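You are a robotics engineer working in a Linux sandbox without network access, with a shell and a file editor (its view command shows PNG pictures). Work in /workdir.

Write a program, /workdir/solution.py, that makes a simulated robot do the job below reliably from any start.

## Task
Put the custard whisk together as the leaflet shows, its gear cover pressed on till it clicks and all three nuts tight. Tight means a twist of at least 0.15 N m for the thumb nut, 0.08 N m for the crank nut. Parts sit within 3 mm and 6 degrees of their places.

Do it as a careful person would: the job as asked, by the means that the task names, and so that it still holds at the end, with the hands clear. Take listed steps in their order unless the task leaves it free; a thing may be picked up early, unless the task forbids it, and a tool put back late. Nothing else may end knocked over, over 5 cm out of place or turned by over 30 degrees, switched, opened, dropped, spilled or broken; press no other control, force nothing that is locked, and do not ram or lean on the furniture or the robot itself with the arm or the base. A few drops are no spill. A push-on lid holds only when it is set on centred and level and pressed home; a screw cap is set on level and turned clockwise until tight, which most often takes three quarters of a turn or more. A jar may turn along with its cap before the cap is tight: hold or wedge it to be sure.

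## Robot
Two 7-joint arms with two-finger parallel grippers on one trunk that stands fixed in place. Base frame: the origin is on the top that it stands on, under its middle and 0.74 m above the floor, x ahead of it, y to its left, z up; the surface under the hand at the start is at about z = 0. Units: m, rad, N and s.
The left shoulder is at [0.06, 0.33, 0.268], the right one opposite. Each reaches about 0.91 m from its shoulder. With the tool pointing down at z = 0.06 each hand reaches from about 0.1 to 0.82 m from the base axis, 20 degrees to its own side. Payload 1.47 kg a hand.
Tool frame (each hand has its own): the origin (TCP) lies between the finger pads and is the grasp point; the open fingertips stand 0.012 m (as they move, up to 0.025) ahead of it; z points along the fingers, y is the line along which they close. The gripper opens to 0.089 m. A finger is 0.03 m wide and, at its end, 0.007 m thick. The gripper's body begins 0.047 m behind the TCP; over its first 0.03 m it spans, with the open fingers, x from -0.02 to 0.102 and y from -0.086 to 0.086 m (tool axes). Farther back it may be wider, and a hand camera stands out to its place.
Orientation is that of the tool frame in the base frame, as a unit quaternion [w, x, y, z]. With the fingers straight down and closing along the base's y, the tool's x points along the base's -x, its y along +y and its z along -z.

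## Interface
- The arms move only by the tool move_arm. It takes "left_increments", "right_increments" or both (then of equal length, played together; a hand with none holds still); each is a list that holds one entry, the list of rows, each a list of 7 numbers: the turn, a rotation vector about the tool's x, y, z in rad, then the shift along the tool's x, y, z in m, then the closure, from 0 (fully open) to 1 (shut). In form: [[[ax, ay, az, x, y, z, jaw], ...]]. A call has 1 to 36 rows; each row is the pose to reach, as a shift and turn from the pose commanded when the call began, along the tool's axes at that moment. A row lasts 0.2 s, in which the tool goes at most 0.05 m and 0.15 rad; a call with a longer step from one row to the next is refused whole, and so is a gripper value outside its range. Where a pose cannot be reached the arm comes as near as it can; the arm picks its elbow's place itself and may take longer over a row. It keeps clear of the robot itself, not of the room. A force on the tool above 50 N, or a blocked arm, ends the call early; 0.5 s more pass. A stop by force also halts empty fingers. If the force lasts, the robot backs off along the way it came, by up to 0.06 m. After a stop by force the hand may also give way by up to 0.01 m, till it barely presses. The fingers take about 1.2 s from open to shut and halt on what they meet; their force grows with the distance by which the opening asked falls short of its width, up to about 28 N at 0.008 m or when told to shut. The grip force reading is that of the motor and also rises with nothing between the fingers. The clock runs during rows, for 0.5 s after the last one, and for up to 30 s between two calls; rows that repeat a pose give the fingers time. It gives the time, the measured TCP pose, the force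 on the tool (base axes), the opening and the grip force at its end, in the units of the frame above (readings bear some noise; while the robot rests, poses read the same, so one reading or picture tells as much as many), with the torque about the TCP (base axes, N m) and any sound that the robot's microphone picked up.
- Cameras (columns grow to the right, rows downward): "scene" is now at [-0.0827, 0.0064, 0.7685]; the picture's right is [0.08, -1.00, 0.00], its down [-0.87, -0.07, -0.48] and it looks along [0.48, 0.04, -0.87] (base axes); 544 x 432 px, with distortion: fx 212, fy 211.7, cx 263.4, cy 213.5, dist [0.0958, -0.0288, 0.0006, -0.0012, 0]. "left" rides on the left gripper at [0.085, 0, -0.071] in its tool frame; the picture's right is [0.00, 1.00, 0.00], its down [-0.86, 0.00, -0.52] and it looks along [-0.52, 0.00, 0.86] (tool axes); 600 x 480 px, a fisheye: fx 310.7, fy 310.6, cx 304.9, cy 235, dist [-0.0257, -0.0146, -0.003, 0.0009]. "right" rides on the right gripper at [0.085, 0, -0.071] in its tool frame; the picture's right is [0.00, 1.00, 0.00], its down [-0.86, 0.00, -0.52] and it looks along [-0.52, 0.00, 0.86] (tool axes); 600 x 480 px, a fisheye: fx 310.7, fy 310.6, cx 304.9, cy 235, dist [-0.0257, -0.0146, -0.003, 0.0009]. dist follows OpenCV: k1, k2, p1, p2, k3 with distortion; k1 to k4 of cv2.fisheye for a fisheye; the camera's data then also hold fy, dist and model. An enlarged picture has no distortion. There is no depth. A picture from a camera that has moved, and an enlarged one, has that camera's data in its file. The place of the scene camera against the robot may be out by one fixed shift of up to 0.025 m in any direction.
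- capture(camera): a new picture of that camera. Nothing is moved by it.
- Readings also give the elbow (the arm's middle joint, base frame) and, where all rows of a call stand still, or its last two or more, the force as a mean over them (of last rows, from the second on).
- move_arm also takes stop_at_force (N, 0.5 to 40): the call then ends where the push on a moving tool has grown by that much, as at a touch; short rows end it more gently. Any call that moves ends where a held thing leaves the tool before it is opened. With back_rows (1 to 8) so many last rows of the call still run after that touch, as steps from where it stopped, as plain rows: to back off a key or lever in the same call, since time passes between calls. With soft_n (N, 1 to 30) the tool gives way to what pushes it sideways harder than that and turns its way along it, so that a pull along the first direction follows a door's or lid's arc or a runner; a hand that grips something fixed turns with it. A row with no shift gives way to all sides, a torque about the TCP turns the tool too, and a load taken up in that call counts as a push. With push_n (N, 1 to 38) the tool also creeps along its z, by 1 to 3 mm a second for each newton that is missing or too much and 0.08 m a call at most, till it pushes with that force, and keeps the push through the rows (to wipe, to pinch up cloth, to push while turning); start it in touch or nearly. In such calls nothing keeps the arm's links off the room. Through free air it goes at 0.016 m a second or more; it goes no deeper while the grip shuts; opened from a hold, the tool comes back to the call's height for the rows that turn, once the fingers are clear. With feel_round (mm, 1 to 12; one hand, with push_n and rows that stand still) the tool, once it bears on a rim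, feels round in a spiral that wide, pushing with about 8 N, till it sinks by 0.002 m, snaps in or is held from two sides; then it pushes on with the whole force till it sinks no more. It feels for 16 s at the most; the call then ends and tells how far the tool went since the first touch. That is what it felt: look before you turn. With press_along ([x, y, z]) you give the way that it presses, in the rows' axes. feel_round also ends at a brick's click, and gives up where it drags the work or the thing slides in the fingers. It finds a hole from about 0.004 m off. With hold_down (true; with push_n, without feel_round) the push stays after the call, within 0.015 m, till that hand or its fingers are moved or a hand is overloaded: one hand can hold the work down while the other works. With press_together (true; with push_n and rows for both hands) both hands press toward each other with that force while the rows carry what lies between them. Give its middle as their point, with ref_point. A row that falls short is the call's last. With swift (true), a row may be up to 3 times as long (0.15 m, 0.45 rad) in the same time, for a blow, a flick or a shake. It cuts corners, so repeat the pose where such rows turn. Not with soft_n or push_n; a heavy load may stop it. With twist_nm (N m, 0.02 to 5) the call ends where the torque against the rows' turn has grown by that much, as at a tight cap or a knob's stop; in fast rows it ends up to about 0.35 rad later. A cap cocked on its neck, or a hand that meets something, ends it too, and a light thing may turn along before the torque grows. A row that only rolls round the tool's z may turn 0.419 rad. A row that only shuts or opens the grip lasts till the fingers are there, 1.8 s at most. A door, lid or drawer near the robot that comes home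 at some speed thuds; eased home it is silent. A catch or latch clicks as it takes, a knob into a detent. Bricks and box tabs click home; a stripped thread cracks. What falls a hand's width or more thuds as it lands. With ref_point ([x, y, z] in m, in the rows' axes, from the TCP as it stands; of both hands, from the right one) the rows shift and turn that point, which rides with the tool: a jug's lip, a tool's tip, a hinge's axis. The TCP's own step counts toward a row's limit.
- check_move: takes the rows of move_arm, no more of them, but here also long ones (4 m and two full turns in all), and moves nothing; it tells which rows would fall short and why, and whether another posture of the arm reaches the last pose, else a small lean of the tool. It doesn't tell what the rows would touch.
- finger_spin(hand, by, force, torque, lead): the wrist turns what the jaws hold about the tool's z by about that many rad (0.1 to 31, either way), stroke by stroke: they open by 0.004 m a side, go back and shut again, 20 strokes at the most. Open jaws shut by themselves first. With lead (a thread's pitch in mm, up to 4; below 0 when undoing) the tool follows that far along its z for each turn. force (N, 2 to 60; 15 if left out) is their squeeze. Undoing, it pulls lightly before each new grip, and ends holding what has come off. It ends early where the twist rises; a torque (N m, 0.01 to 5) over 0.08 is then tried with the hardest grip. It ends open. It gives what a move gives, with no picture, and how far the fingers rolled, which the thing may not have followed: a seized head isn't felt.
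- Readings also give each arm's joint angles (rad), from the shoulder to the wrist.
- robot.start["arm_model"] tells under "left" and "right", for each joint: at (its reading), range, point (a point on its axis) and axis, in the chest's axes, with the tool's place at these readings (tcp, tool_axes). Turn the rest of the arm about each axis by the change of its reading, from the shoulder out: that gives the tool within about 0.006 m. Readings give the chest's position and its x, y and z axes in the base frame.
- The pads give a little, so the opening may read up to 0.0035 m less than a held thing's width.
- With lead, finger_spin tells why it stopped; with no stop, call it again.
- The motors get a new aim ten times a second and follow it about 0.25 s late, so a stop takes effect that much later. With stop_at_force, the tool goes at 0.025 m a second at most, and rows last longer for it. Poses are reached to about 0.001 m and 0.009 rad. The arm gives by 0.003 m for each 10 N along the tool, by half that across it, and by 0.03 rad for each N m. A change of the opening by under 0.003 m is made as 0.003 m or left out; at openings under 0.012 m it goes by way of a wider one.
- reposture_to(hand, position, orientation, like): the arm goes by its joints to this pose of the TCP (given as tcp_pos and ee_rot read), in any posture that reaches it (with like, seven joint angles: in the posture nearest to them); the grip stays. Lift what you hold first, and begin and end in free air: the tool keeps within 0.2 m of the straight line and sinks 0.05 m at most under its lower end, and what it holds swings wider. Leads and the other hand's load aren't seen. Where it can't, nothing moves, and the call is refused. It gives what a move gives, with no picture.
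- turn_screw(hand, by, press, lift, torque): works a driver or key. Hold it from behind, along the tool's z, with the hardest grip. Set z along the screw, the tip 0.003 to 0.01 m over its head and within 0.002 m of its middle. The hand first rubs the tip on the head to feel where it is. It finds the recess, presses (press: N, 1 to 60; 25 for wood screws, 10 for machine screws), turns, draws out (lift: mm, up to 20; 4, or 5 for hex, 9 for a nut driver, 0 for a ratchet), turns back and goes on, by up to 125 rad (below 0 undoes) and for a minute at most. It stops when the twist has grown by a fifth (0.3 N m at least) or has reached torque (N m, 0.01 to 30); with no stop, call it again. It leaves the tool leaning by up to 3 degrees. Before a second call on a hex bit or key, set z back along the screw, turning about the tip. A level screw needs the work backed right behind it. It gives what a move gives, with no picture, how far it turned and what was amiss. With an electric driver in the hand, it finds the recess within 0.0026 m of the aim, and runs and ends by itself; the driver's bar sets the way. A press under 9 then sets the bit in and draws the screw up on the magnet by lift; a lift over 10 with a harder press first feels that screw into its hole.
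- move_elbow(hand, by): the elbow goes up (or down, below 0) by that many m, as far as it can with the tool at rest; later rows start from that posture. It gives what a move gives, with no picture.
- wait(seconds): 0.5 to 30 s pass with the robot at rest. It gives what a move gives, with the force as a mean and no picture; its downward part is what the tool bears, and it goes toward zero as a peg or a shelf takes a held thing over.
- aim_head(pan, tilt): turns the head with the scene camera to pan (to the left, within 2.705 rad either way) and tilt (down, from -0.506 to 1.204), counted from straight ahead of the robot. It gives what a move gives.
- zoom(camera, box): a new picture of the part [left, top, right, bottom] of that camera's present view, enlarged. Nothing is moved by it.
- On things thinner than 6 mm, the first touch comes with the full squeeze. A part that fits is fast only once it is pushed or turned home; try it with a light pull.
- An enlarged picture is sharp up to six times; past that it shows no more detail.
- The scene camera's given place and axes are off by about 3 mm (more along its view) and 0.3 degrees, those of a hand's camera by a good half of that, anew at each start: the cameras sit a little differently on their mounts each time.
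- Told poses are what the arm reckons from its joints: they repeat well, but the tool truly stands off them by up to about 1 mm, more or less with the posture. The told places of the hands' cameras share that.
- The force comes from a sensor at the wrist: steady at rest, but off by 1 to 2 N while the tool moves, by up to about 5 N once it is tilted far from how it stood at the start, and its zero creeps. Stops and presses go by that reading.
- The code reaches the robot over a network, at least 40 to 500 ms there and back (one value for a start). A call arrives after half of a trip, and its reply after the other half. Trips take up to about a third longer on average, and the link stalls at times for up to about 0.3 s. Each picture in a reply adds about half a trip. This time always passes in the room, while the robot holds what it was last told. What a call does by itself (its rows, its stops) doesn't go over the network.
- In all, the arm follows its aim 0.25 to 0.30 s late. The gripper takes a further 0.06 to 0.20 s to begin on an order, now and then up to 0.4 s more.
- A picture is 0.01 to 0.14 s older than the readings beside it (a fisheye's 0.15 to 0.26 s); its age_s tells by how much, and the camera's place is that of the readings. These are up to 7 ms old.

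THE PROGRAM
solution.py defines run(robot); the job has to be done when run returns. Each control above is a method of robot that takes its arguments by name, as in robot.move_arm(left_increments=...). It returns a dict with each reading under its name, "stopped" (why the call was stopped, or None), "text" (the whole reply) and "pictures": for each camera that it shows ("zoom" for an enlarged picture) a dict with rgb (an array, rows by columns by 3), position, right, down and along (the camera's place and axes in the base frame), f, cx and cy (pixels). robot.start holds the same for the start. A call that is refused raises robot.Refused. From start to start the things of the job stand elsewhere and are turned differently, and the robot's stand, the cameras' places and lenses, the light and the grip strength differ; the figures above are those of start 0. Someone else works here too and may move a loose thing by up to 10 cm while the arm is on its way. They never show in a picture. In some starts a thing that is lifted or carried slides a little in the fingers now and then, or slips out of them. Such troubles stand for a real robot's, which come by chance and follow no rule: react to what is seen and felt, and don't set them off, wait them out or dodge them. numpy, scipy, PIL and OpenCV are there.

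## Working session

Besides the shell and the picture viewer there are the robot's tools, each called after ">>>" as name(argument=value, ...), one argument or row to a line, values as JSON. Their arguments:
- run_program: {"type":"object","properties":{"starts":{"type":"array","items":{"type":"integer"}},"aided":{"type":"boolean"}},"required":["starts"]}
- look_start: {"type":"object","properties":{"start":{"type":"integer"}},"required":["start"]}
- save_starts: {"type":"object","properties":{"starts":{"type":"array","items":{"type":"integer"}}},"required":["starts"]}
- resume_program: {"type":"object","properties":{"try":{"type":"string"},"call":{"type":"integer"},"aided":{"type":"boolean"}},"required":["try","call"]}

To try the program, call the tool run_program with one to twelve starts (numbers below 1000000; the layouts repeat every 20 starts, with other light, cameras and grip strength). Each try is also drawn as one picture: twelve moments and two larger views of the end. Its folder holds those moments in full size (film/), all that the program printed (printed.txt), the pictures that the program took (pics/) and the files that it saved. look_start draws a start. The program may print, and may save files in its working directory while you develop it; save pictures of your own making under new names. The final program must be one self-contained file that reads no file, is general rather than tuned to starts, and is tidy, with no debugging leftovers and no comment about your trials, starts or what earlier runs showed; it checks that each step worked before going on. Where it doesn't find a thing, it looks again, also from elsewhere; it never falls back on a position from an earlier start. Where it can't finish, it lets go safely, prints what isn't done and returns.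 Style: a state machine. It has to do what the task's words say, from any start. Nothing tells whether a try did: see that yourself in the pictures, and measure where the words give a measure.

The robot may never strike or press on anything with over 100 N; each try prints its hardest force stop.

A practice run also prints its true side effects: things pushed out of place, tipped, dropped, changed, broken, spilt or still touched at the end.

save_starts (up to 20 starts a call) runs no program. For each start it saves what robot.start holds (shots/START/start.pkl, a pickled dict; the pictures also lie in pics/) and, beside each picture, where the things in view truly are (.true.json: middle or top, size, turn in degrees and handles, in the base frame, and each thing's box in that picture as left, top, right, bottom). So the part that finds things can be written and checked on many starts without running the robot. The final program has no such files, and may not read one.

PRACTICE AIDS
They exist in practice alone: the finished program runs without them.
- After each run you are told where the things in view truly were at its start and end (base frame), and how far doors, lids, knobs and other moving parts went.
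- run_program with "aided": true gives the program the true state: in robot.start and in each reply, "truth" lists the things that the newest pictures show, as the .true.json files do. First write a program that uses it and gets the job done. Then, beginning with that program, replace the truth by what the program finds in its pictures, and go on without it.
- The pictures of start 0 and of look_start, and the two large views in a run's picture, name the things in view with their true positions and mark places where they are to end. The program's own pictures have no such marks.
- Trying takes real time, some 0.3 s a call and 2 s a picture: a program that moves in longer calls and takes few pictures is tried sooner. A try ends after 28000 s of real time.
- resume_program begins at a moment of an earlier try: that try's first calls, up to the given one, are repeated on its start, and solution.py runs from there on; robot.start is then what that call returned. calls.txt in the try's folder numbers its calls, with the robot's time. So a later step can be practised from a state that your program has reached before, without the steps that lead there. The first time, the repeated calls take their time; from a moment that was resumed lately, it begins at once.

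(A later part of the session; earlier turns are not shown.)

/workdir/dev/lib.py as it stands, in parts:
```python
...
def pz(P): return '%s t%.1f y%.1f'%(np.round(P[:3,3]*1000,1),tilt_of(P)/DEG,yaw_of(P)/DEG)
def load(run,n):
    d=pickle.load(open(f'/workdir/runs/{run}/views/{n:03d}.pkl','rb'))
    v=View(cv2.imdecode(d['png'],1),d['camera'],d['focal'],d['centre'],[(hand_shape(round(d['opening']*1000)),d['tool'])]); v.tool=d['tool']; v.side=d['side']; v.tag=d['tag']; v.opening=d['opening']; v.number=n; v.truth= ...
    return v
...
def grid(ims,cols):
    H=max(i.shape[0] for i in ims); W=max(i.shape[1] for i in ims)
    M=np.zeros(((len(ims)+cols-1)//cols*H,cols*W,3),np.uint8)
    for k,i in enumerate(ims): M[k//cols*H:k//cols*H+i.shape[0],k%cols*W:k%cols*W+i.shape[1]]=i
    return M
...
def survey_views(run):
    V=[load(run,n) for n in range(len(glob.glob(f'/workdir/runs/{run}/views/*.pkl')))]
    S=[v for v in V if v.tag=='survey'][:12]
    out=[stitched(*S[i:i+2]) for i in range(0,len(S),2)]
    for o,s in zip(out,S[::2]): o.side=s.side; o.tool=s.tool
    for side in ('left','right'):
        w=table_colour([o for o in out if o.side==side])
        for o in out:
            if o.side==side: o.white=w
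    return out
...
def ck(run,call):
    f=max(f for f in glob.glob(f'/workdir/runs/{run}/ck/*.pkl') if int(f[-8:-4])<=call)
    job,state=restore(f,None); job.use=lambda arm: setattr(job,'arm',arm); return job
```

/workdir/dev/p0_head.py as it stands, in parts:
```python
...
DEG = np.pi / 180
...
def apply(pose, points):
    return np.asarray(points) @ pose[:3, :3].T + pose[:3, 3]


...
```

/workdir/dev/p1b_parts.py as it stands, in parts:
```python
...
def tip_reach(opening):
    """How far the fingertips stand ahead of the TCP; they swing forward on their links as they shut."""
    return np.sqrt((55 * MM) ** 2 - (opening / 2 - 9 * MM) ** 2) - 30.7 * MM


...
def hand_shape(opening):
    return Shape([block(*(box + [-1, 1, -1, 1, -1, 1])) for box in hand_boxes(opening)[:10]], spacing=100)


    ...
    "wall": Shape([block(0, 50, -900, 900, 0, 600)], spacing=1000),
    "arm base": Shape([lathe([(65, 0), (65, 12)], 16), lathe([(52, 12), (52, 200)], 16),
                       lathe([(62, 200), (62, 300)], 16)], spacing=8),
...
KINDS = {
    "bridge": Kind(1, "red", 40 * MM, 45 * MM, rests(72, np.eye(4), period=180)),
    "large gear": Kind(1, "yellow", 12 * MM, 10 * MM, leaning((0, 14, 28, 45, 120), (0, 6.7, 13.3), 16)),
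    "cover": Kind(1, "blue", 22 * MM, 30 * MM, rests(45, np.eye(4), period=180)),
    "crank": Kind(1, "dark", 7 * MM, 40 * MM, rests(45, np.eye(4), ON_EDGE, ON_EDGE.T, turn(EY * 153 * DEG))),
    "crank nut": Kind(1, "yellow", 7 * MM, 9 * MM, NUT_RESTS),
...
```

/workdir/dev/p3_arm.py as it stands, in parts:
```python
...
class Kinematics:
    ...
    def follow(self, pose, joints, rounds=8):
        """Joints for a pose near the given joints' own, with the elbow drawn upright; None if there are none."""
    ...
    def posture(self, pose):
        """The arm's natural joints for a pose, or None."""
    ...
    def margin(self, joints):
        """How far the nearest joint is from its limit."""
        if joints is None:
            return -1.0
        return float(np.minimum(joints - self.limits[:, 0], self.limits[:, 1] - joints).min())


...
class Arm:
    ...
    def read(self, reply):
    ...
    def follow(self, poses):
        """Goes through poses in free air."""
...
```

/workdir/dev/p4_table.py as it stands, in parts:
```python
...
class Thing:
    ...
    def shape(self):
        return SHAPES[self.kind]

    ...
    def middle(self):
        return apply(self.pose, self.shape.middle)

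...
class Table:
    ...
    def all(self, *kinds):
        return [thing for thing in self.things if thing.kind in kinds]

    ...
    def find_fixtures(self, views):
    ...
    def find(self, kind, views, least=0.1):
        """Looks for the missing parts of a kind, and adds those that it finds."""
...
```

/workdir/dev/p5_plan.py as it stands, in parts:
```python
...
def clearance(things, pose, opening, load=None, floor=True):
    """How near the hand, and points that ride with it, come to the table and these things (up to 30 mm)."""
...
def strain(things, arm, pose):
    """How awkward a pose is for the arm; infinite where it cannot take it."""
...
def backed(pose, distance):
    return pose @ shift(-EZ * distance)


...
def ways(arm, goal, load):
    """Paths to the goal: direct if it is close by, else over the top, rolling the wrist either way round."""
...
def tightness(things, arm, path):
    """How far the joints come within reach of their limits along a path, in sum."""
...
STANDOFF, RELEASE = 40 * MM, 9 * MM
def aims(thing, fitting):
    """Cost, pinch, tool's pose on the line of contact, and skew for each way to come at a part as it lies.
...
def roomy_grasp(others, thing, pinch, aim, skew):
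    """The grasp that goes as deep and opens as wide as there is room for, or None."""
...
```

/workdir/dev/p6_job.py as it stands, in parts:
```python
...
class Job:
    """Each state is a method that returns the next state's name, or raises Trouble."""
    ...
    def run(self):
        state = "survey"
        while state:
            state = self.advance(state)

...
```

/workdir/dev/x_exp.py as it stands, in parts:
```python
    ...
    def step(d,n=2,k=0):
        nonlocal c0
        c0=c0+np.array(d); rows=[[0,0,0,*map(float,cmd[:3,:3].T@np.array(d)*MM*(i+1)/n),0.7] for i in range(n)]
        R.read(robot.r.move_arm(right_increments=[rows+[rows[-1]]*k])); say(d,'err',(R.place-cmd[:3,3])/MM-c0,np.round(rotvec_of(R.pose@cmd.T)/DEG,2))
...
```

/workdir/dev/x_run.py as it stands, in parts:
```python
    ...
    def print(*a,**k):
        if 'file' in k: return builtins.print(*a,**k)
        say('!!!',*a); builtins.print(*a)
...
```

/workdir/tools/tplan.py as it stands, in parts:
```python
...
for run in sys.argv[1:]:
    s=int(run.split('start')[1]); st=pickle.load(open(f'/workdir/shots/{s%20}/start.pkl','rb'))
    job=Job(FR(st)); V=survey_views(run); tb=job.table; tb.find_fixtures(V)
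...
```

```bash
cd /workdir && cat tools/sf.py; ls runs/010_start10/fits | tr '\n' ' '; for s in 3 10 14 18; do echo; echo "--- $s"; grep -A0 -E 'grip change|held ' runs/010_start$s/log.txt | paste - - | sed -E 's/\[ *[0-9]+\] +//g; s/\] \[[^]]*\] t[0-9.]+ y[-0-9.]+/]/' | cut -c1-110; done
```

```text
# sf.py run cols size pattern...  montage of fit overlays
import sys,glob,cv2,numpy as np
run,cols,N=sys.argv[1],int(sys.argv[2]),int(sys.argv[3]); fs=[]
for p in sys.argv[4:]: fs+=sorted(glob.glob(f'/workdir/runs/{run}/fits/*{p}*'))
M=np.zeros(((len(fs)+cols-1)//cols*N,cols*N,3),np.uint8)
for k,f in enumerate(fs):
    im=cv2.imread(f); s=N/max(im.shape[:2]); im=cv2.resize(im,None,fx=s,fy=s,interpolation=cv2.INTER_AREA)[:N,:N]
    M[k//cols*N:k//cols*N+im.shape[0],k%cols*N:k%cols*N+im.shape[1]]=im
cv2.imwrite('/workdir/v/a.png',M)
016_look_beater.jpg 017_pick_beater.jpg 018_held_beater.jpg 018_whisk.jpg 019_held_beater.jpg 019_whisk.jpg 020_seated_beater.jpg 020_whisk.jpg 021_look_beater.jpg 022_pick_beater.jpg 023_held_beater.jpg 023_whisk.jpg 024_held_beater.jpg 024_whisk.jpg 025_held_beater.jpg 026_look_beater.jpg 027_pick_beater.jpg 028_held_beater.jpg 028_whisk.jpg 029_held_beater.jpg 029_whisk.jpg 030_seated_beater.jpg 030_whisk.jpg 031_look_bridge.jpg 032_pick_bridge.jpg 033_held_bridge.jpg 033_whisk.jpg 034_held_bridge.jpg 034_whisk.jpg 035_seated_bridge.jpg 035_whisk.jpg 036_look_thumb_nut.jpg 037_pick_thumb_nut.jpg 038_held_thumb_nut.jpg 038_whisk.jpg 039_held_thumb_nut.jpg 039_whisk.jpg 040_seated_thumb_nut.jpg 040_whisk.jpg 041_look_thumb_nut.jpg 042_pick_thumb_nut.jpg 043_held_thumb_nut.jpg 043_whisk.jpg 044_held_thumb_nut.jpg 044_whisk.jpg 045_seated_thumb_nut.jpg 045_whisk.jpg 046_look_small_gear.jpg 047_pick_small_gear.jpg 048_held_small_gear.jpg 048_whisk.jpg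 049_held_small_gear.jpg 049_peg_beater.jpg 049_whisk.jpg 050_held_small_gear.jpg 050_peg_beater.jpg 050_whisk.jpg 051_seated_small_gear.jpg 051_whisk.jpg 052_look_small_gear.jpg 053_pick_small_gear.jpg 054_held_small_gear.jpg 054_whisk.jpg 055_held_small_gear.jpg 055_peg_beater.jpg 055_whisk.jpg 056_held_small_gear.jpg 056_peg_beater.jpg 056_whisk.jpg 058_held_small_gear.jpg 059_look_small_gear.jpg 060_pick_small_gear.jpg 061_held_small_gear.jpg 061_whisk.jpg 062_held_small_gear.jpg 062_peg_beater.jpg 062_whisk.jpg 063_held_small_gear.jpg 063_peg_beater.jpg 063_whisk.jpg 064_seated_small_gear.jpg 064_whisk.jpg 065_look_large_gear.jpg 066_pick_large_gear.jpg 067_held_large_gear.jpg 067_whisk.jpg 068_held_large_gear.jpg 068_whisk.jpg 069_seated_large_gear.jpg 069_whisk.jpg 070_look_cover.jpg 071_pick_cover.jpg 072_held_cover.jpg 072_whisk.jpg 073_held_cover.jpg 073_whisk.jpg 
--- 3
held beater [0.47]	grip change 1 [ 0.25 -0.01  0.14] [-0.07  0.2  -0.15]
--	held beater [0.49]
grip change 1 [ 0.4   0.01 -0.95] [-0.09 -0.44  0.15]	--
held beater [0.3]	grip change 19 [0.42 0.12 0.1 ] [ 0.32  0.74 -0.08]
--	held beater [0.24]
grip change 19 [3.03 0.04 4.63] [-0.24  4.84 -0.04]	--
held beater [0.29]	grip change 19 [4.38 0.13 3.65] [-1.69  5.12  0.54]
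--	held bridge [0.59]
grip change 1 [-0.35 -0.16  0.11] [-0.25 -0.27 -0.03]	--
held bridge [0.58]	grip change 1 [-0.33 -0.2   0.07] [-0.32 -0.24  0.01]
--	#97 L 3 {'push_n': 10, 'feel_round': 2.5, 'press_along': [0.001934867804923804, 0.0074774966122791615, 0.99
--	held thumb nut [0.54]
grip change 1 [-0.7  -0.24  1.87] [ 0.5   0.84 -0.07]	--
held thumb nut [0.45]	grip change 1 [-0.33 -0.09  1.31] [ 0.21  0.48 -0.04]
--	held thumb nut [0.49]
grip change 1 [0.32 0.04 2.05] [-0.35  0.61 -0.68]	--
held thumb nut [0.46]	grip change 1 [0.82 0.04 1.47] [-0.32  0.51 -1.58]
--	held small gear [0.6]
grip change 1 [ 0.4  -0.11  0.91] [ 0.47  0.04 -0.14]	--
held small gear [0.65]	grip change 1 [ 0.35 -0.09  0.9 ] [ 0.42 -0.1  -0.23]
--	held small gear [0.63]
grip change 1 [ 0.35 -0.08  0.91] [ 0.38 -0.05 -0.21]	--
held small gear [0.55]	grip change 1 [-0.4  -0.03 -3.39] [-0.04  0.47 -0.05]
--	held small gear [0.59]
grip change 1 [-0.42 -0.05 -7.01] [0.17 0.31 0.09]	

--- 10
held beater [0.53]	grip change 1 [-0.37 -0.    0.25] [-0.13 -0.46 -0.06]
--	held beater [0.47]
grip change 1 [-0.5   0.01  0.39] [-0.04 -0.36  0.13]	--
held beater [0.19]	grip change 19 [1.97 0.06 0.28] [ 0.27  0.39 -0.26]
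--	held beater [0.28]
grip change 19 [ 2.88  0.21 -0.46] [-0.    0.48 -0.19]	--
held beater [0.28]	grip change 19 [ 2.3   0.18 -0.03] [ 0.46  0.42 -0.44]
--	held beater [0.47]
grip change 1 [-0.44  0.46 -0.19] [-0.45 -0.31 -0.05]	--
held beater [0.36]	grip change 1 [-0.63  0.25  0.87] [-0.56  0.52 -1.66]
--	held bridge [0.59]
grip change 1 [ 0.06 -0.21 -0.21] [ 0.25 -0.33 -0.02]	--
held bridge [0.57]	grip change 1 [ 0.03 -0.23 -0.27] [ 0.46 -0.37 -0.02]
--	held thumb nut [0.5]
grip change 1 [-0.54  0.04  0.71] [-0.28  1.08  0.1 ]	--
held thumb nut [0.39]	grip change 1 [-0.04  0.05  0.05] [-0.27  0.81  1.07]
--	held thumb nut [0.45]
grip change 1 [-0.67  0.    1.12] [0.11 1.17 0.12]	--
held thumb nut [0.38]	grip change 1 [-0.24 -0.01  0.52] [0.27 0.92 0.71]
--	held small gear [0.52]
grip change 1 [ 0.22 -0.06  0.65] [ 0.05  0.87 -0.16]	--
held small gear [0.5]	grip change 1 [ 0.09 -0.    0.64] [-0.03  0.51 -0.21]
--	held small gear [0.53]
grip change 1 [ 0.09 -0.04  0.74] [ 0.05  0.74 -0.16]	--
held small gear [0.53]	grip change 1 [ 0.69 -0.04  0.22] [-0.    0.36  0.25]
--	held small gear [0.55]
grip change 1 [0.73 0.   0.02] [0.03 0.05 0.29]	--
held small gear [0.53]	grip change 1 [0.71 0.02 0.05] [-0.12  0.08  0.18]
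--	held small gear [0.53]
grip change 1 [ 0.46 -0.03 -0.42] [0.17 0.09 0.04]	--
held small gear [0.55]	grip change 1 [-0.48 -0.    0.09] [-0.39  0.15 -0.4 ]
--	held small gear [0.6]
grip change 1 [-0.6   0.01  0.11] [-0.46 -0.08 -0.43]	--
held small gear [0.56]	grip change 1 [-0.64  0.03  0.13] [-0.49  0.04 -0.4 ]
--	held large gear [0.48]
grip change 1 [-0.56 -0.11  0.93] [ 0.19 -0.37 -0.08]	--
held large gear [0.54]	grip change 1 [-0.28 -0.11  0.74] [ 0.24 -0.09 -0.  ]
--	held cover [0.61]
grip change 1 [-0.16 -0.1  -0.52] [ 0.19 -0.07 -0.06]	--
held cover [0.63]	grip change 1 [-0.11 -0.03 -0.62] [ 0.   -0.03 -0.15]

--- 14
held beater [0.44]	grip change 1 [-1.15 -0.59 -0.01] [ 0.44 -0.73 -0.59]
--	held beater [0.43]
grip change 1 [-1.28 -0.56  0.41] [ 0.43 -0.43 -1.03]	--
held beater [0.4]	grip change 1 [0.77 0.11 2.04] [ 0.76 -0.72  0.61]
--	held beater [0.17]
grip change 19 [-0.97  0.04  3.96] [ 1.14 -0.79  0.76]	--
held bridge [0.54]	grip change 1 [ 0.13 -0.13 -0.14] [ 0.28 -0.15  0.24]
--	held bridge [0.53]
grip change 1 [ 0.19 -0.18 -0.29] [ 0.46 -0.14  0.32]	--
held thumb nut [0.49]	grip change 1 [0.15 0.22 0.33] [-0.76  0.2   0.  ]
--	held thumb nut [0.4]
grip change 1 [ 0.84  0.01 -0.48] [-0.02 -0.18  0.42]	--
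#96 L 3 {'push_n': 10, 'feel_round': 2.5, 'press_along': [-0.00034437800243080003, 0.0032063054279897604, 0.99

--- 18
held beater [0.48]	grip change 1 [-1.64  0.03 -0.49] [-0.03 -0.56 -0.52]
--	held beater [0.49]
grip change 1 [-1.7  -0.08 -0.74] [-0.01 -0.73 -0.09]	--
held beater [0.53]	grip change 1 [ 0.6  -0.46 -0.83] [ 0.32  1.14 -0.11]
--	held beater [0.49]
grip change 1 [-0.95 -0.27  1.34] [ 0.09 -1.22 -0.11]	--
held bridge [0.52]	grip change 1 [-0.22 -0.5   0.4 ] [ 0.19 -0.48  0.53]
--	held bridge [0.52]
grip change 1 [-0.02 -0.33  0.64] [-0.24 -0.31  0.38]	--
held thumb nut [0.46]	grip change 1 [-0.35  0.12  0.73] [-0.65  0.1   1.36]
--	held thumb nut [0.47]
grip change 1 [-1.27 -0.04  1.12] [ 0.03  0.14 -0.2 ]	--
held thumb nut [0.42]	grip change 1 [-1.    0.    0.74] [-0.11 -0.3   0.1 ]
--	held thumb nut [0.54]
grip change 1 [-0.86 -0.04  1.88] [-0.06  0.67  0.14]	--
held thumb nut [0.45]	grip change 1 [-0.64  0.04  1.52] [-0.22  0.28 -0.1 ]
--	held small gear [0.56]
grip change 1 [-0.21 -0.02  0.38] [ 0.14  0.07 -0.12]	--
held small gear [0.55]	grip change 1 [-0.22 -0.03  0.39] [ 0.14  0.03 -0.11]
--	held small gear [0.52]
grip change 1 [-0.68 -0.09  0.75] [ 0.47 -0.52 -0.08]	--
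held small gear [0.58]	grip change 1 [-0.52 -0.02  0.39] [-0.04 -0.49  0.04]
--	held small gear [0.59]
grip change 1 [-0.51 -0.06  0.35] [ 0.09 -0.55  0.09]	--
held small gear [0.62]	grip change 1 [-0.41 -0.02  0.19] [ 0.05 -0.58  0.02]
--	held small gear [0.58]
grip change 1 [ 0.55 -0.04  0.77] [-0.1   0.14 -0.22]	--
held small gear [0.6]	grip change 1 [ 0.35 -0.    0.83] [-0.21 -0.19 -0.22]
--	held small gear [0.63]
grip change 1 [0.44 0.02 0.75] [-0.32 -0.13 -0.29]	--
held large gear [0.57]	grip change 1 [-0.11  0.01  0.68] [-0.11 -0.31 -0.1 ]
--	held large gear [0.57]
grip change 1 [-0.04  0.05  0.43] [-0.13 -0.5  -0.14]	--
held cover [0.63]	grip change 1 [-0.64 -0.14 -0.67] [ 0.39 -1.02 -0.24]
--	held cover [0.67]
grip change 1 [-0.59 -0.18 -0.72] [ 0.48 -0.96 -0.22]	
```

```bash
cd /workdir && python3 tools/sf.py 010_start10 3 480 021_look 023_held 023_whisk 024_held 024_whisk 025_held
```

```text
(no output)
```

View /workdir/v/a.png

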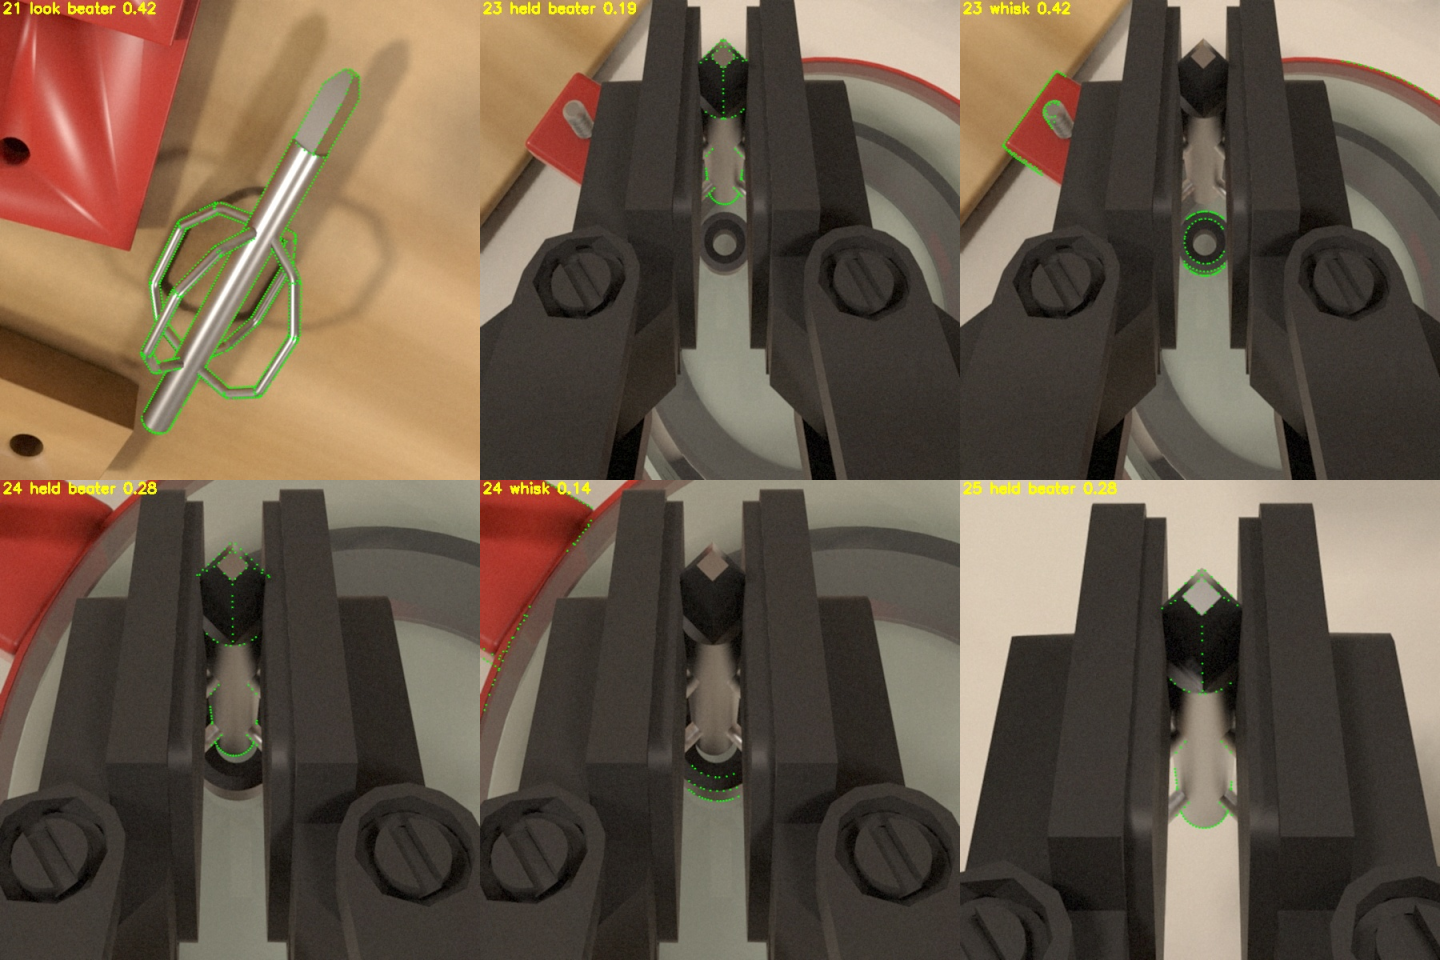

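```bash
cd /workdir && cat >> dev/lib.py <<'F'
def topdown(tb,extra=(),sc=0.8):
    im=np.full((int(800*sc),int(1400*sc),3),255,np.uint8)
    to=lambda P:np.c_[(0.72-P[:,1])*1000*sc,(0.74-P[:,0])*1000*sc].astype(np.int32)
    for t in tb.things:
        if t.kind=='wall': continue
        for l in t.shape.lumps: cv2.polylines(im,[cv2.convexHull(to(apply(t.pose,l)))],True,(120,120,120) if t.kind in('board','leaflet','arm base','mast') else (0,0,0),1)
        cv2.putText(im,t.kind,tuple(to(t.middle[None])[0]),0,0.35,(0,0,200),1)
    for pose,op in extra:
        for l in hand_shape(round(op*1000)).lumps: cv2.polylines(im,[cv2.convexHull(to(apply(pose,l)))],True,(200,0,0),1)
    return im
class FR:
    def __init__(s,st): s.start=st
def surveyed(run):
    f=f'/tmp/surv_{run}.pkl'; s=int(run.split('start')[1]); job=Job(FR(pickle.load(open(f'/workdir/shots/{s%20}/start.pkl','rb'))))
    if os.path.exists(f): job.table.things=[Thing(*t) for t in pickle.load(open(f,'rb'))]
    else:
        V=survey_views(run); job.table.find_fixtures(V)
        for k in KINDS: job.table.find(k,V)
        pickle.dump([(t.kind,t.pose,t.score) for t in job.table.things],open(f,'wb'))
    job.use=lambda arm: setattr(job,'arm',arm); return job
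F
sed -i "s/S=\[v for v in V if v.tag=='survey'\]\[:12\]/S=[v for v in V if v.tag=='survey' and v.box[1]<100][:12]/; s/v.number=n;/v.number=n; v.box=d.get('box',[0,0]);/" dev/lib.py
cat > /tmp/t2.py <<'F'
exec(open('/workdir/dev/lib.py').read())
ims=[topdown(surveyed(r).table)[:,:700] for r in ('007_start13','007_start19','008_start3','010_start14')]
cv2.imwrite('/workdir/v/a.png',grid(ims,2))
F
python3 /tmp/t2.py
```

```text
(no output)
```

View /workdir/v/a.png

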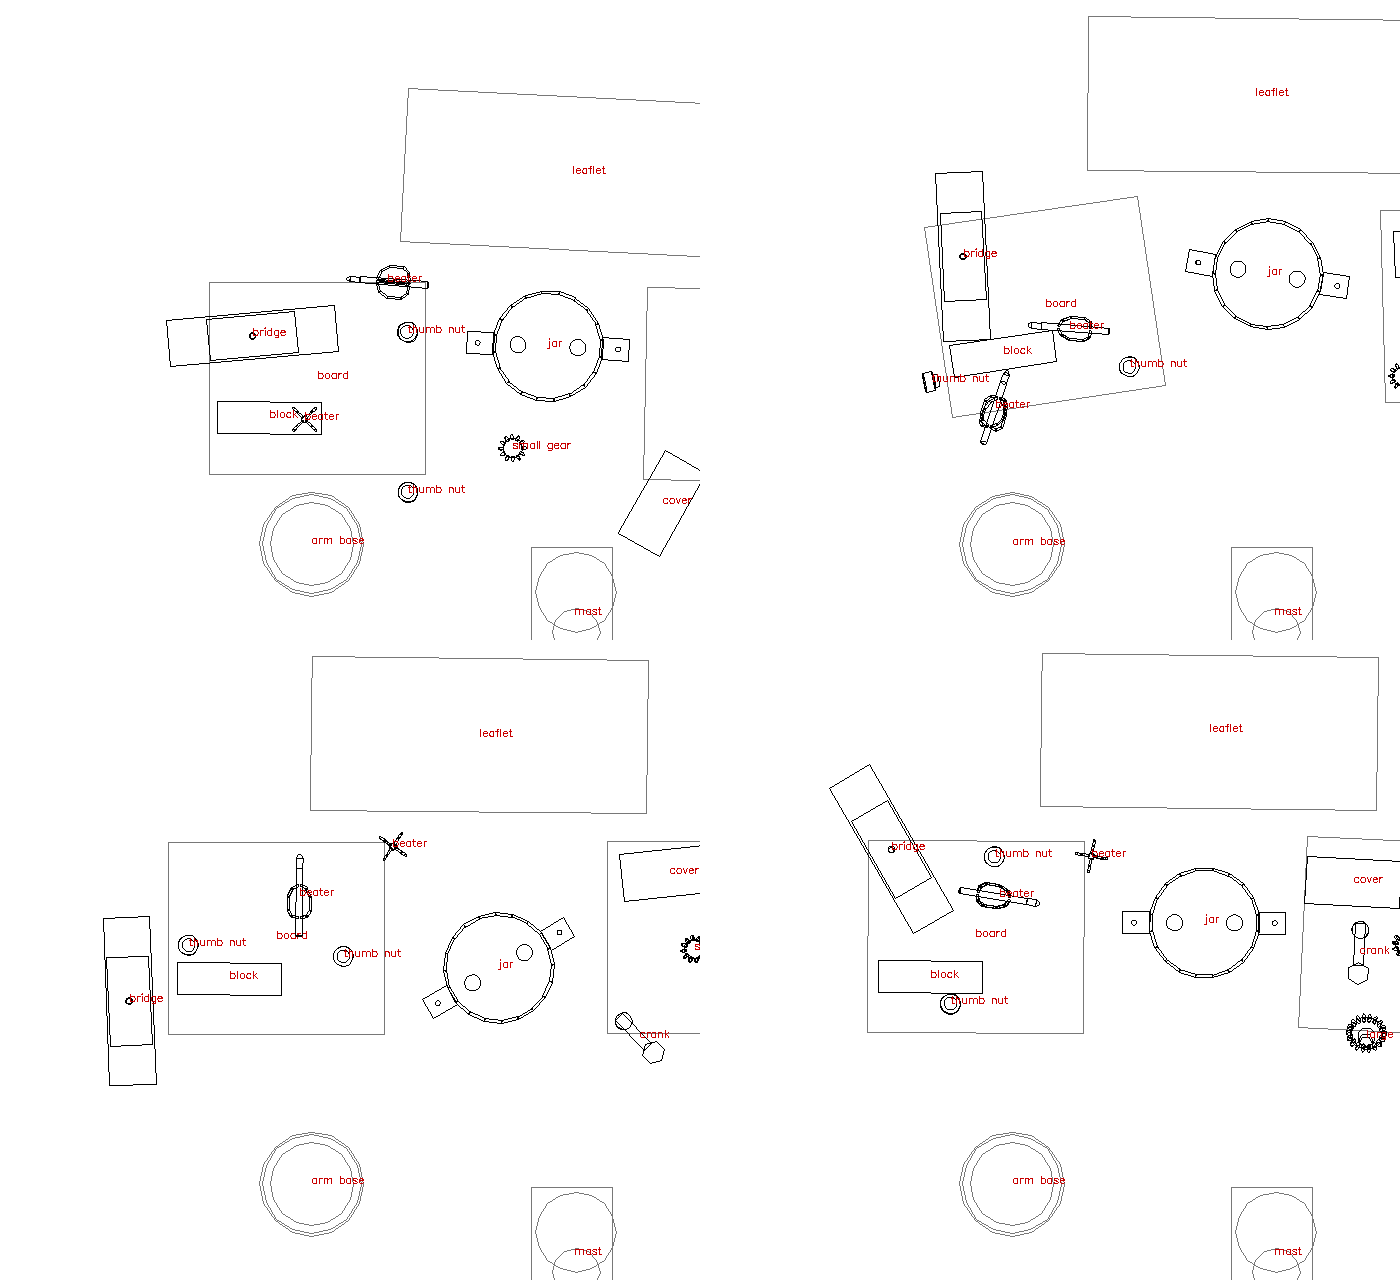

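```bash
cd /workdir && cat > /tmp/t3.py <<'F'
exec(open('/workdir/dev/lib.py').read())
for r in ('007_start13','007_start19'):
    job=surveyed(r); tb=job.table; th=tb.all('beater')[0]; job.thing=th; others=[o for o in tb.things if o is not th]
    print(r,pz(th.pose),th.pose[:3,2])
    for cost,pinch,aim,skew in sorted(aims(th,False),key=lambda a:a[0])[:14]:
        g=roomy_grasp(others,th,pinch,aim,skew); P=th.pose@backed(aim,tip_reach(0.008)-0.003)
        print('%.2f skew %.0f'%(cost,skew/DEG),np.round(P[:3,2],2),np.round(P[:3,0],2),g and (round(g.cost,2),[round(strain(others,a,th.pose@g.pose),2) for a in job.arms]),[(o.kind,round(clearance([o],P,0.015,floor=False)*1000,1)) for o in others if clearance([o],P,0.015,floor=False)<0.006])
F
python3 /tmp/t3.py
```

```text
007_start13 [383.6 184.6  20.2] t92.0 y127.4 [ 0.08  1.   -0.03]
0.03 skew 0 [-0.   -0.03 -1.  ] [ 0.08  1.   -0.03] (np.float64(0.21), [np.float64(0.63), np.float64(0.25)]) [('board', 3.3)]
0.03 skew 0 [-0.   -0.03 -1.  ] [-0.08 -1.    0.03] (np.float64(0.21), [np.float64(0.63), np.float64(0.5)]) [('board', 3.3)]
0.14 skew 0 [ 0.01  0.14 -0.99] [0.08 0.99 0.14] (np.float64(0.45), [np.float64(0.57), np.float64(0.29)]) [('board', 1.8)]
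0.14 skew 0 [ 0.01  0.14 -0.99] [-0.08 -0.99 -0.14] (np.float64(0.45), [np.float64(0.57), np.float64(0.48)]) [('board', 1.8)]
0.21 skew 0 [-0.02 -0.21 -0.98] [ 0.08  0.98 -0.21] (np.float64(0.99), [np.float64(0.58), inf]) [('board', 0.7)]
0.21 skew 0 [-0.02 -0.21 -0.98] [-0.08 -0.98  0.21] (np.float64(0.99), [np.float64(0.58), inf]) [('board', 0.7)]
0.31 skew 0 [ 0.02  0.31 -0.95] [0.07 0.95 0.31] None [('board', -0.6)]
0.31 skew 0 [ 0.02  0.31 -0.95] [-0.07 -0.95 -0.31] None [('board', -0.6)]
0.38 skew 0 [-0.03 -0.37 -0.93] [ 0.07  0.92 -0.37] None [('board', -1.6)]
0.38 skew 0 [-0.03 -0.37 -0.93] [-0.07 -0.92  0.37] None [('board', -1.6)]
0.49 skew 0 [ 0.04  0.47 -0.88] [0.07 0.88 0.47] None [('board', -2.8)]
0.49 skew 0 [ 0.04  0.47 -0.88] [-0.07 -0.88 -0.47] None [('board', -2.8)]
0.56 skew 0 [-0.04 -0.53 -0.85] [ 0.07  0.85 -0.53] None [('board', -3.7), ('bridge', 4.9)]
0.56 skew 0 [-0.04 -0.53 -0.85] [-0.07 -0.85  0.53] None [('board', -3.7)]
007_start19 [326.  207.7  28.7] t90.4 y86.5 [ 0.07  1.   -0.01]
0.01 skew 0 [-0.   -0.01 -1.  ] [ 0.07  1.   -0.01] None [('block', -1.8)]
0.01 skew 0 [-0.   -0.01 -1.  ] [-0.07 -1.    0.01] None [('block', -1.8)]
0.17 skew 0 [ 0.01  0.17 -0.99] [0.07 0.98 0.17] None [('block', -2.5)]
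0.17 skew 0 [ 0.01  0.17 -0.99] [-0.07 -0.98 -0.17] None [('block', -2.5)]
0.18 skew 0 [-0.01 -0.18 -0.98] [ 0.07  0.98 -0.18] None [('block', -4.4)]
0.18 skew 0 [-0.01 -0.18 -0.98] [-0.07 -0.98  0.18] None [('block', -4.4)]
0.34 skew 0 [ 0.02  0.33 -0.94] [0.07 0.94 0.34] None [('block', -2.6)]
0.34 skew 0 [ 0.02  0.33 -0.94] [-0.07 -0.94 -0.34] None [('block', -2.6)]
0.36 skew 0 [-0.03 -0.35 -0.94] [ 0.07  0.93 -0.35] None [('block', -6.4)]
0.36 skew 0 [-0.03 -0.35 -0.94] [-0.07 -0.93  0.35] None [('block', -6.4)]
0.52 skew 0 [ 0.04  0.49 -0.87] [0.06 0.87 0.49] None [('block', -2.9)]
0.52 skew 0 [ 0.04  0.49 -0.87] [-0.06 -0.87 -0.49] None [('block', -2.9)]
0.53 skew 0 [-0.04 -0.5  -0.86] [ 0.06  0.86 -0.51] None [('block', -6.7)]
0.53 skew 0 [-0.04 -0.5  -0.86] [-0.06 -0.86  0.51] None [('block', -6.7)]
```

```bash
cd /workdir && grep -v ' zoom ' runs/010_start3/log.txt | cut -c1-210 | sed -n '/#40 L/,/#53 /p' | grep -v 'check left'; grep -B3 -A2 'feel_round' runs/010_start3/log.txt runs/010_start14/log.txt -h | sed "s/'press_along': \[[^]]*\]//" | cut -c1-420
cat > /tmp/t4.py <<'F'
exec(open('/workdir/dev/lib.py').read())
job=ck('010_start3',41); print(job.step.kind); arm=job.arm; tb=job.table
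goal=backed(job.thing.pose@job.grasp.pose,STANDOFF); print(arm.joints, arm.kinematics.posture(goal), arm.kinematics.limits.T)
things=tb.things
for p in ways(arm,goal,None):
    j=arm.joints; J=[]
    for pose in p:
        j=arm.kinematics.follow(pose,j,5)
        if j is None: break
        J.append(j)
    J=np.array(J); print(len(p),len(J),'clear %.0f'%(1000*min(clearance(things,q,0.0888) for q in p)),'tight %.2f'%tightness(things,arm,p),J[-1], 'minmargin %.2f'%min(arm.kinematics.margin(j) for j in J))
F
python3 /tmp/t4.py | head -22
```

```text
[ 175] #40 L 10  dt4.2 [410.8 329.4 133.5] F [-0.2 -0.2 -0.2] M [ 0.05 -0.04 -0.02] op88.7 q7 -1.74 
[ 178]    look beater [0.47] [369.8 347.1  26.5] t90.6 y-1.6
[ 178] == plan beater call 41
[ 179] plan left fitting True cost 0.13 open 26 pitch 70 [457.8 343.5  40.7] t159.4 y-13.6
[ 179] == pick beater call 41
[ 199] !!! beater, pick: the left arm has no clear way
[ 199] == recover beater call 45
[ 201] #46 L 6 {'stop_at_force': 20} dt1.6 [407.4 323.5 173.5] F [-0.2 -0.2 -0.6] M [ 0.05 -0.05 -0.03] op26.0 q7 -1.75 
[ 201] == choose beater call 46
[ 201] == look beater call 46
[ 206] #47 L 16  dt4.8 [436.9 336.4 134.3] F [ 0.2 -0.2  0. ] M [ 0.01  0.04 -0.01] op88.7 q7 -0.43 
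[ 210]    look beater [0.43] [370.9 346.2  28. ] t91.7 y-1.0
[ 210] == plan beater call 48
[ 217] plan left fitting False cost 0.21 open 26 pitch -100 [450.8 344.8  42.9] t171.7 y179.0
[ 217] == pick beater call 48
[ 225] #49 L 6  dt8.1 [444.6 345.3  82.3] F [-0.2  0.2 -0.3] M [-0.01 -0.05 -0.02] op26.0 q7 -0.05 
[ 228]    pick beater [0.42 0.44] [370.7 346.5  28. ] t91.8 y-1.0
[ 228]    moved 0.4 mm 0.1 deg
[ 230] #51 L 3  dt1.8 [447.9 345.   64.7] F [-0.2 -0.1 -0.4] M [ 0.03 -0.05 -0.01] op26.0 q7 -0.06 
[ 232] #52 L 9 {'stop_at_force': 6} dt2.4 [450.6 345.   42.8] F [-0.1  0.3 -0.4] M [-0.03 -0.03 -0.02] op26.0 q7 -0.12 
[ 234] #53 L 1  dt2.0 [450.6 345.1  42.8] F [-0.1  0.3 -0.4] M [-0.04 -0.05 -0.02] op8.0 q7 -0.12 
[ 324] #75 L 13 {'stop_at_force': 7} dt4.3 [305.7 113.9 100.4] F [ 0.  -0.2  0.1] M [ 0.27 -0.09 -0.04] op8.0 q7 2.81 ["stopped in row 12 (left hand): the force on the tool changed by as much as was asked; the commanded pose now lies on the row's line, as far along as the tool got"]
[ 324]    height 2.1 lateral [-0.05 -0.37]
[ 326] #76 zoom 29 left [233, 251, 373, 391] dt2.4
[ 358] #77 L 3 {'push_n': 10, 'feel_round': 2.5, } dt31.7 [306.4 113.8  99.7] F [0.5 2.5 6.7] M [ 0.54 -0.13  0.01] op8.0 q7 2.81 ['the left tool went since the first touch: [0.0008, 0.0005, -0.0005]']
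[ 358]    height 1.4 lateral [ 0.65 -0.47]
[ 358] == square_up beater call 77
--
[ 416] #95 L 20 {'stop_at_force': 7} dt3.8 [331.7  94.6 125.1] F [ 0.4  0.3 -2. ] M [-0.06  0.07 -0.01] op58.0 q7 0.08 ["stopped in row 10 (left hand): the force on the tool changed by as much as was asked; the commanded pose now lies on the row's line, as far along as the tool got"]
[ 416]    height 19.2 lateral [0.17 0.36]
[ 418] #96 zoom 35 left [66, 0, 546, 480] dt2.0
[ 426] #97 L 3 {'push_n': 10, 'feel_round': 2.5, } dt7.2 [330.5  95.3 105.1] F [ 0.4  0.1 -1.9] M [-0.03  0.07 -0.01] op58.0 q7 0.05 ['the left tool went since the first touch: [-0.001, 0.0009, -0.0193]', 'stopped in row 3 (left hand): it sank and bears again, or is held from two sides; the commanded pose is now the measured one']
[ 426]    height -0.8 lateral [-1.03  1.06]
[ 426] == square_up bridge call 97
--
[ 391] #94 L 11 {'stop_at_force': 7} dt3.2 [387.4   2.3 132.9] F [-0.5  0.7  0.4] M [-0.07  0.04  0.  ] op24.9 q7 -0.78 ["stopped in row 5 (left hand): the force on the tool changed by as much as was asked; the commanded pose now lies on the row's line, as far along as the tool got"]
[ 391]    height 12.7 lateral [ 0.2  -0.32]
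[ 394] #95 zoom 35 left [230, 236, 369, 375] dt3.6
[ 401] #96 L 3 {'push_n': 10, 'feel_round': 2.5, } dt6.7 [386.7   2.4 127.5] F [ 0.2 -0.3  0.7] M [-0.1  0.   0. ] op24.9 q7 -0.79 ['the left tool went since the first touch: [-0.001, 0.0004, -0.0054]', 'stopped in row 3 (left hand): it sank and bears again, or is held from two sides; the commanded pose is now the measured one']
[ 401]    height 7.3 lateral [-0.5  -0.22]
[ 401] == screw thumb nut call 96
beater
[ 0.37 -0.32 -0.3   2.67 -0.38  0.74 -1.74] [ 0.01  0.29  0.    2.1  -0.09  1.1   2.97] [[-3.05 -2.02 -3.05 -0.05 -3.05 -1.66 -3.05]
 [ 3.05  2.06  3.05  3.16  3.05  3.11  3.05]]
15 15 clear 30 tight inf [ 0.02  0.29 -0.    2.1  -0.09  1.1  -3.31] minmargin -0.27
15 15 clear 30 tight inf [ 0.02  0.29 -0.    2.1  -0.09  1.1  -3.31] minmargin -0.27
20 20 clear 30 tight inf [ 0.02  0.29 -0.    2.1  -0.09  1.1  -3.31] minmargin -0.27
43 43 clear 30 tight 0.06 [ 0.02  0.29 -0.    2.1  -0.09  1.1   2.97] minmargin 0.08
43 43 clear 30 tight 0.06 [ 0.02  0.29 -0.    2.1  -0.09  1.1   2.97] minmargin 0.08
48 48 clear 30 tight 0.14 [ 0.02  0.29 -0.    2.1  -0.09  1.1   2.97] minmargin 0.08
15 15 clear 30 tight inf [ 0.02  0.29 -0.    2.1  -0.09  1.1  -3.31] minmargin -0.27
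15 15 clear 30 tight inf [ 0.02  0.29 -0.    2.1  -0.09  1.1  -3.31] minmargin -0.27
20 20 clear 30 tight inf [ 0.02  0.29 -0.    2.1  -0.09  1.1  -3.31] minmargin -0.27
19 19 clear 30 tight inf [ 0.02  0.29 -0.    2.1  -0.09  1.1  -3.31] minmargin -0.28
19 19 clear 30 tight inf [ 0.02  0.29 -0.    2.1  -0.09  1.1  -3.31] minmargin -0.28
24 24 clear 30 tight inf [ 0.02  0.29 -0.    2.1  -0.09  1.1  -3.31] minmargin -0.28
47 47 clear 30 tight 0.08 [ 0.02  0.29 -0.    2.1  -0.09  1.1   2.97] minmargin 0.08
47 47 clear 30 tight 0.08 [ 0.02  0.29 -0.    2.1  -0.09  1.1   2.97] minmargin 0.08
52 52 clear 30 tight 0.13 [ 0.02  0.29 -0.    2.1  -0.09  1.1   2.97] minmargin 0.08
19 19 clear 30 tight inf [ 0.02  0.29 -0.    2.1  -0.09  1.1  -3.31] minmargin -0.28
19 19 clear 30 tight inf [ 0.02  0.29 -0.    2.1  -0.09  1.1  -3.31] minmargin -0.28
24 24 clear 30 tight inf [ 0.02  0.29 -0.    2.1  -0.09  1.1  -3.31] minmargin -0.28
22 22 clear 30 tight inf [ 0.02  0.29 -0.    2.1  -0.09  1.1  -3.31] minmargin -0.29
```

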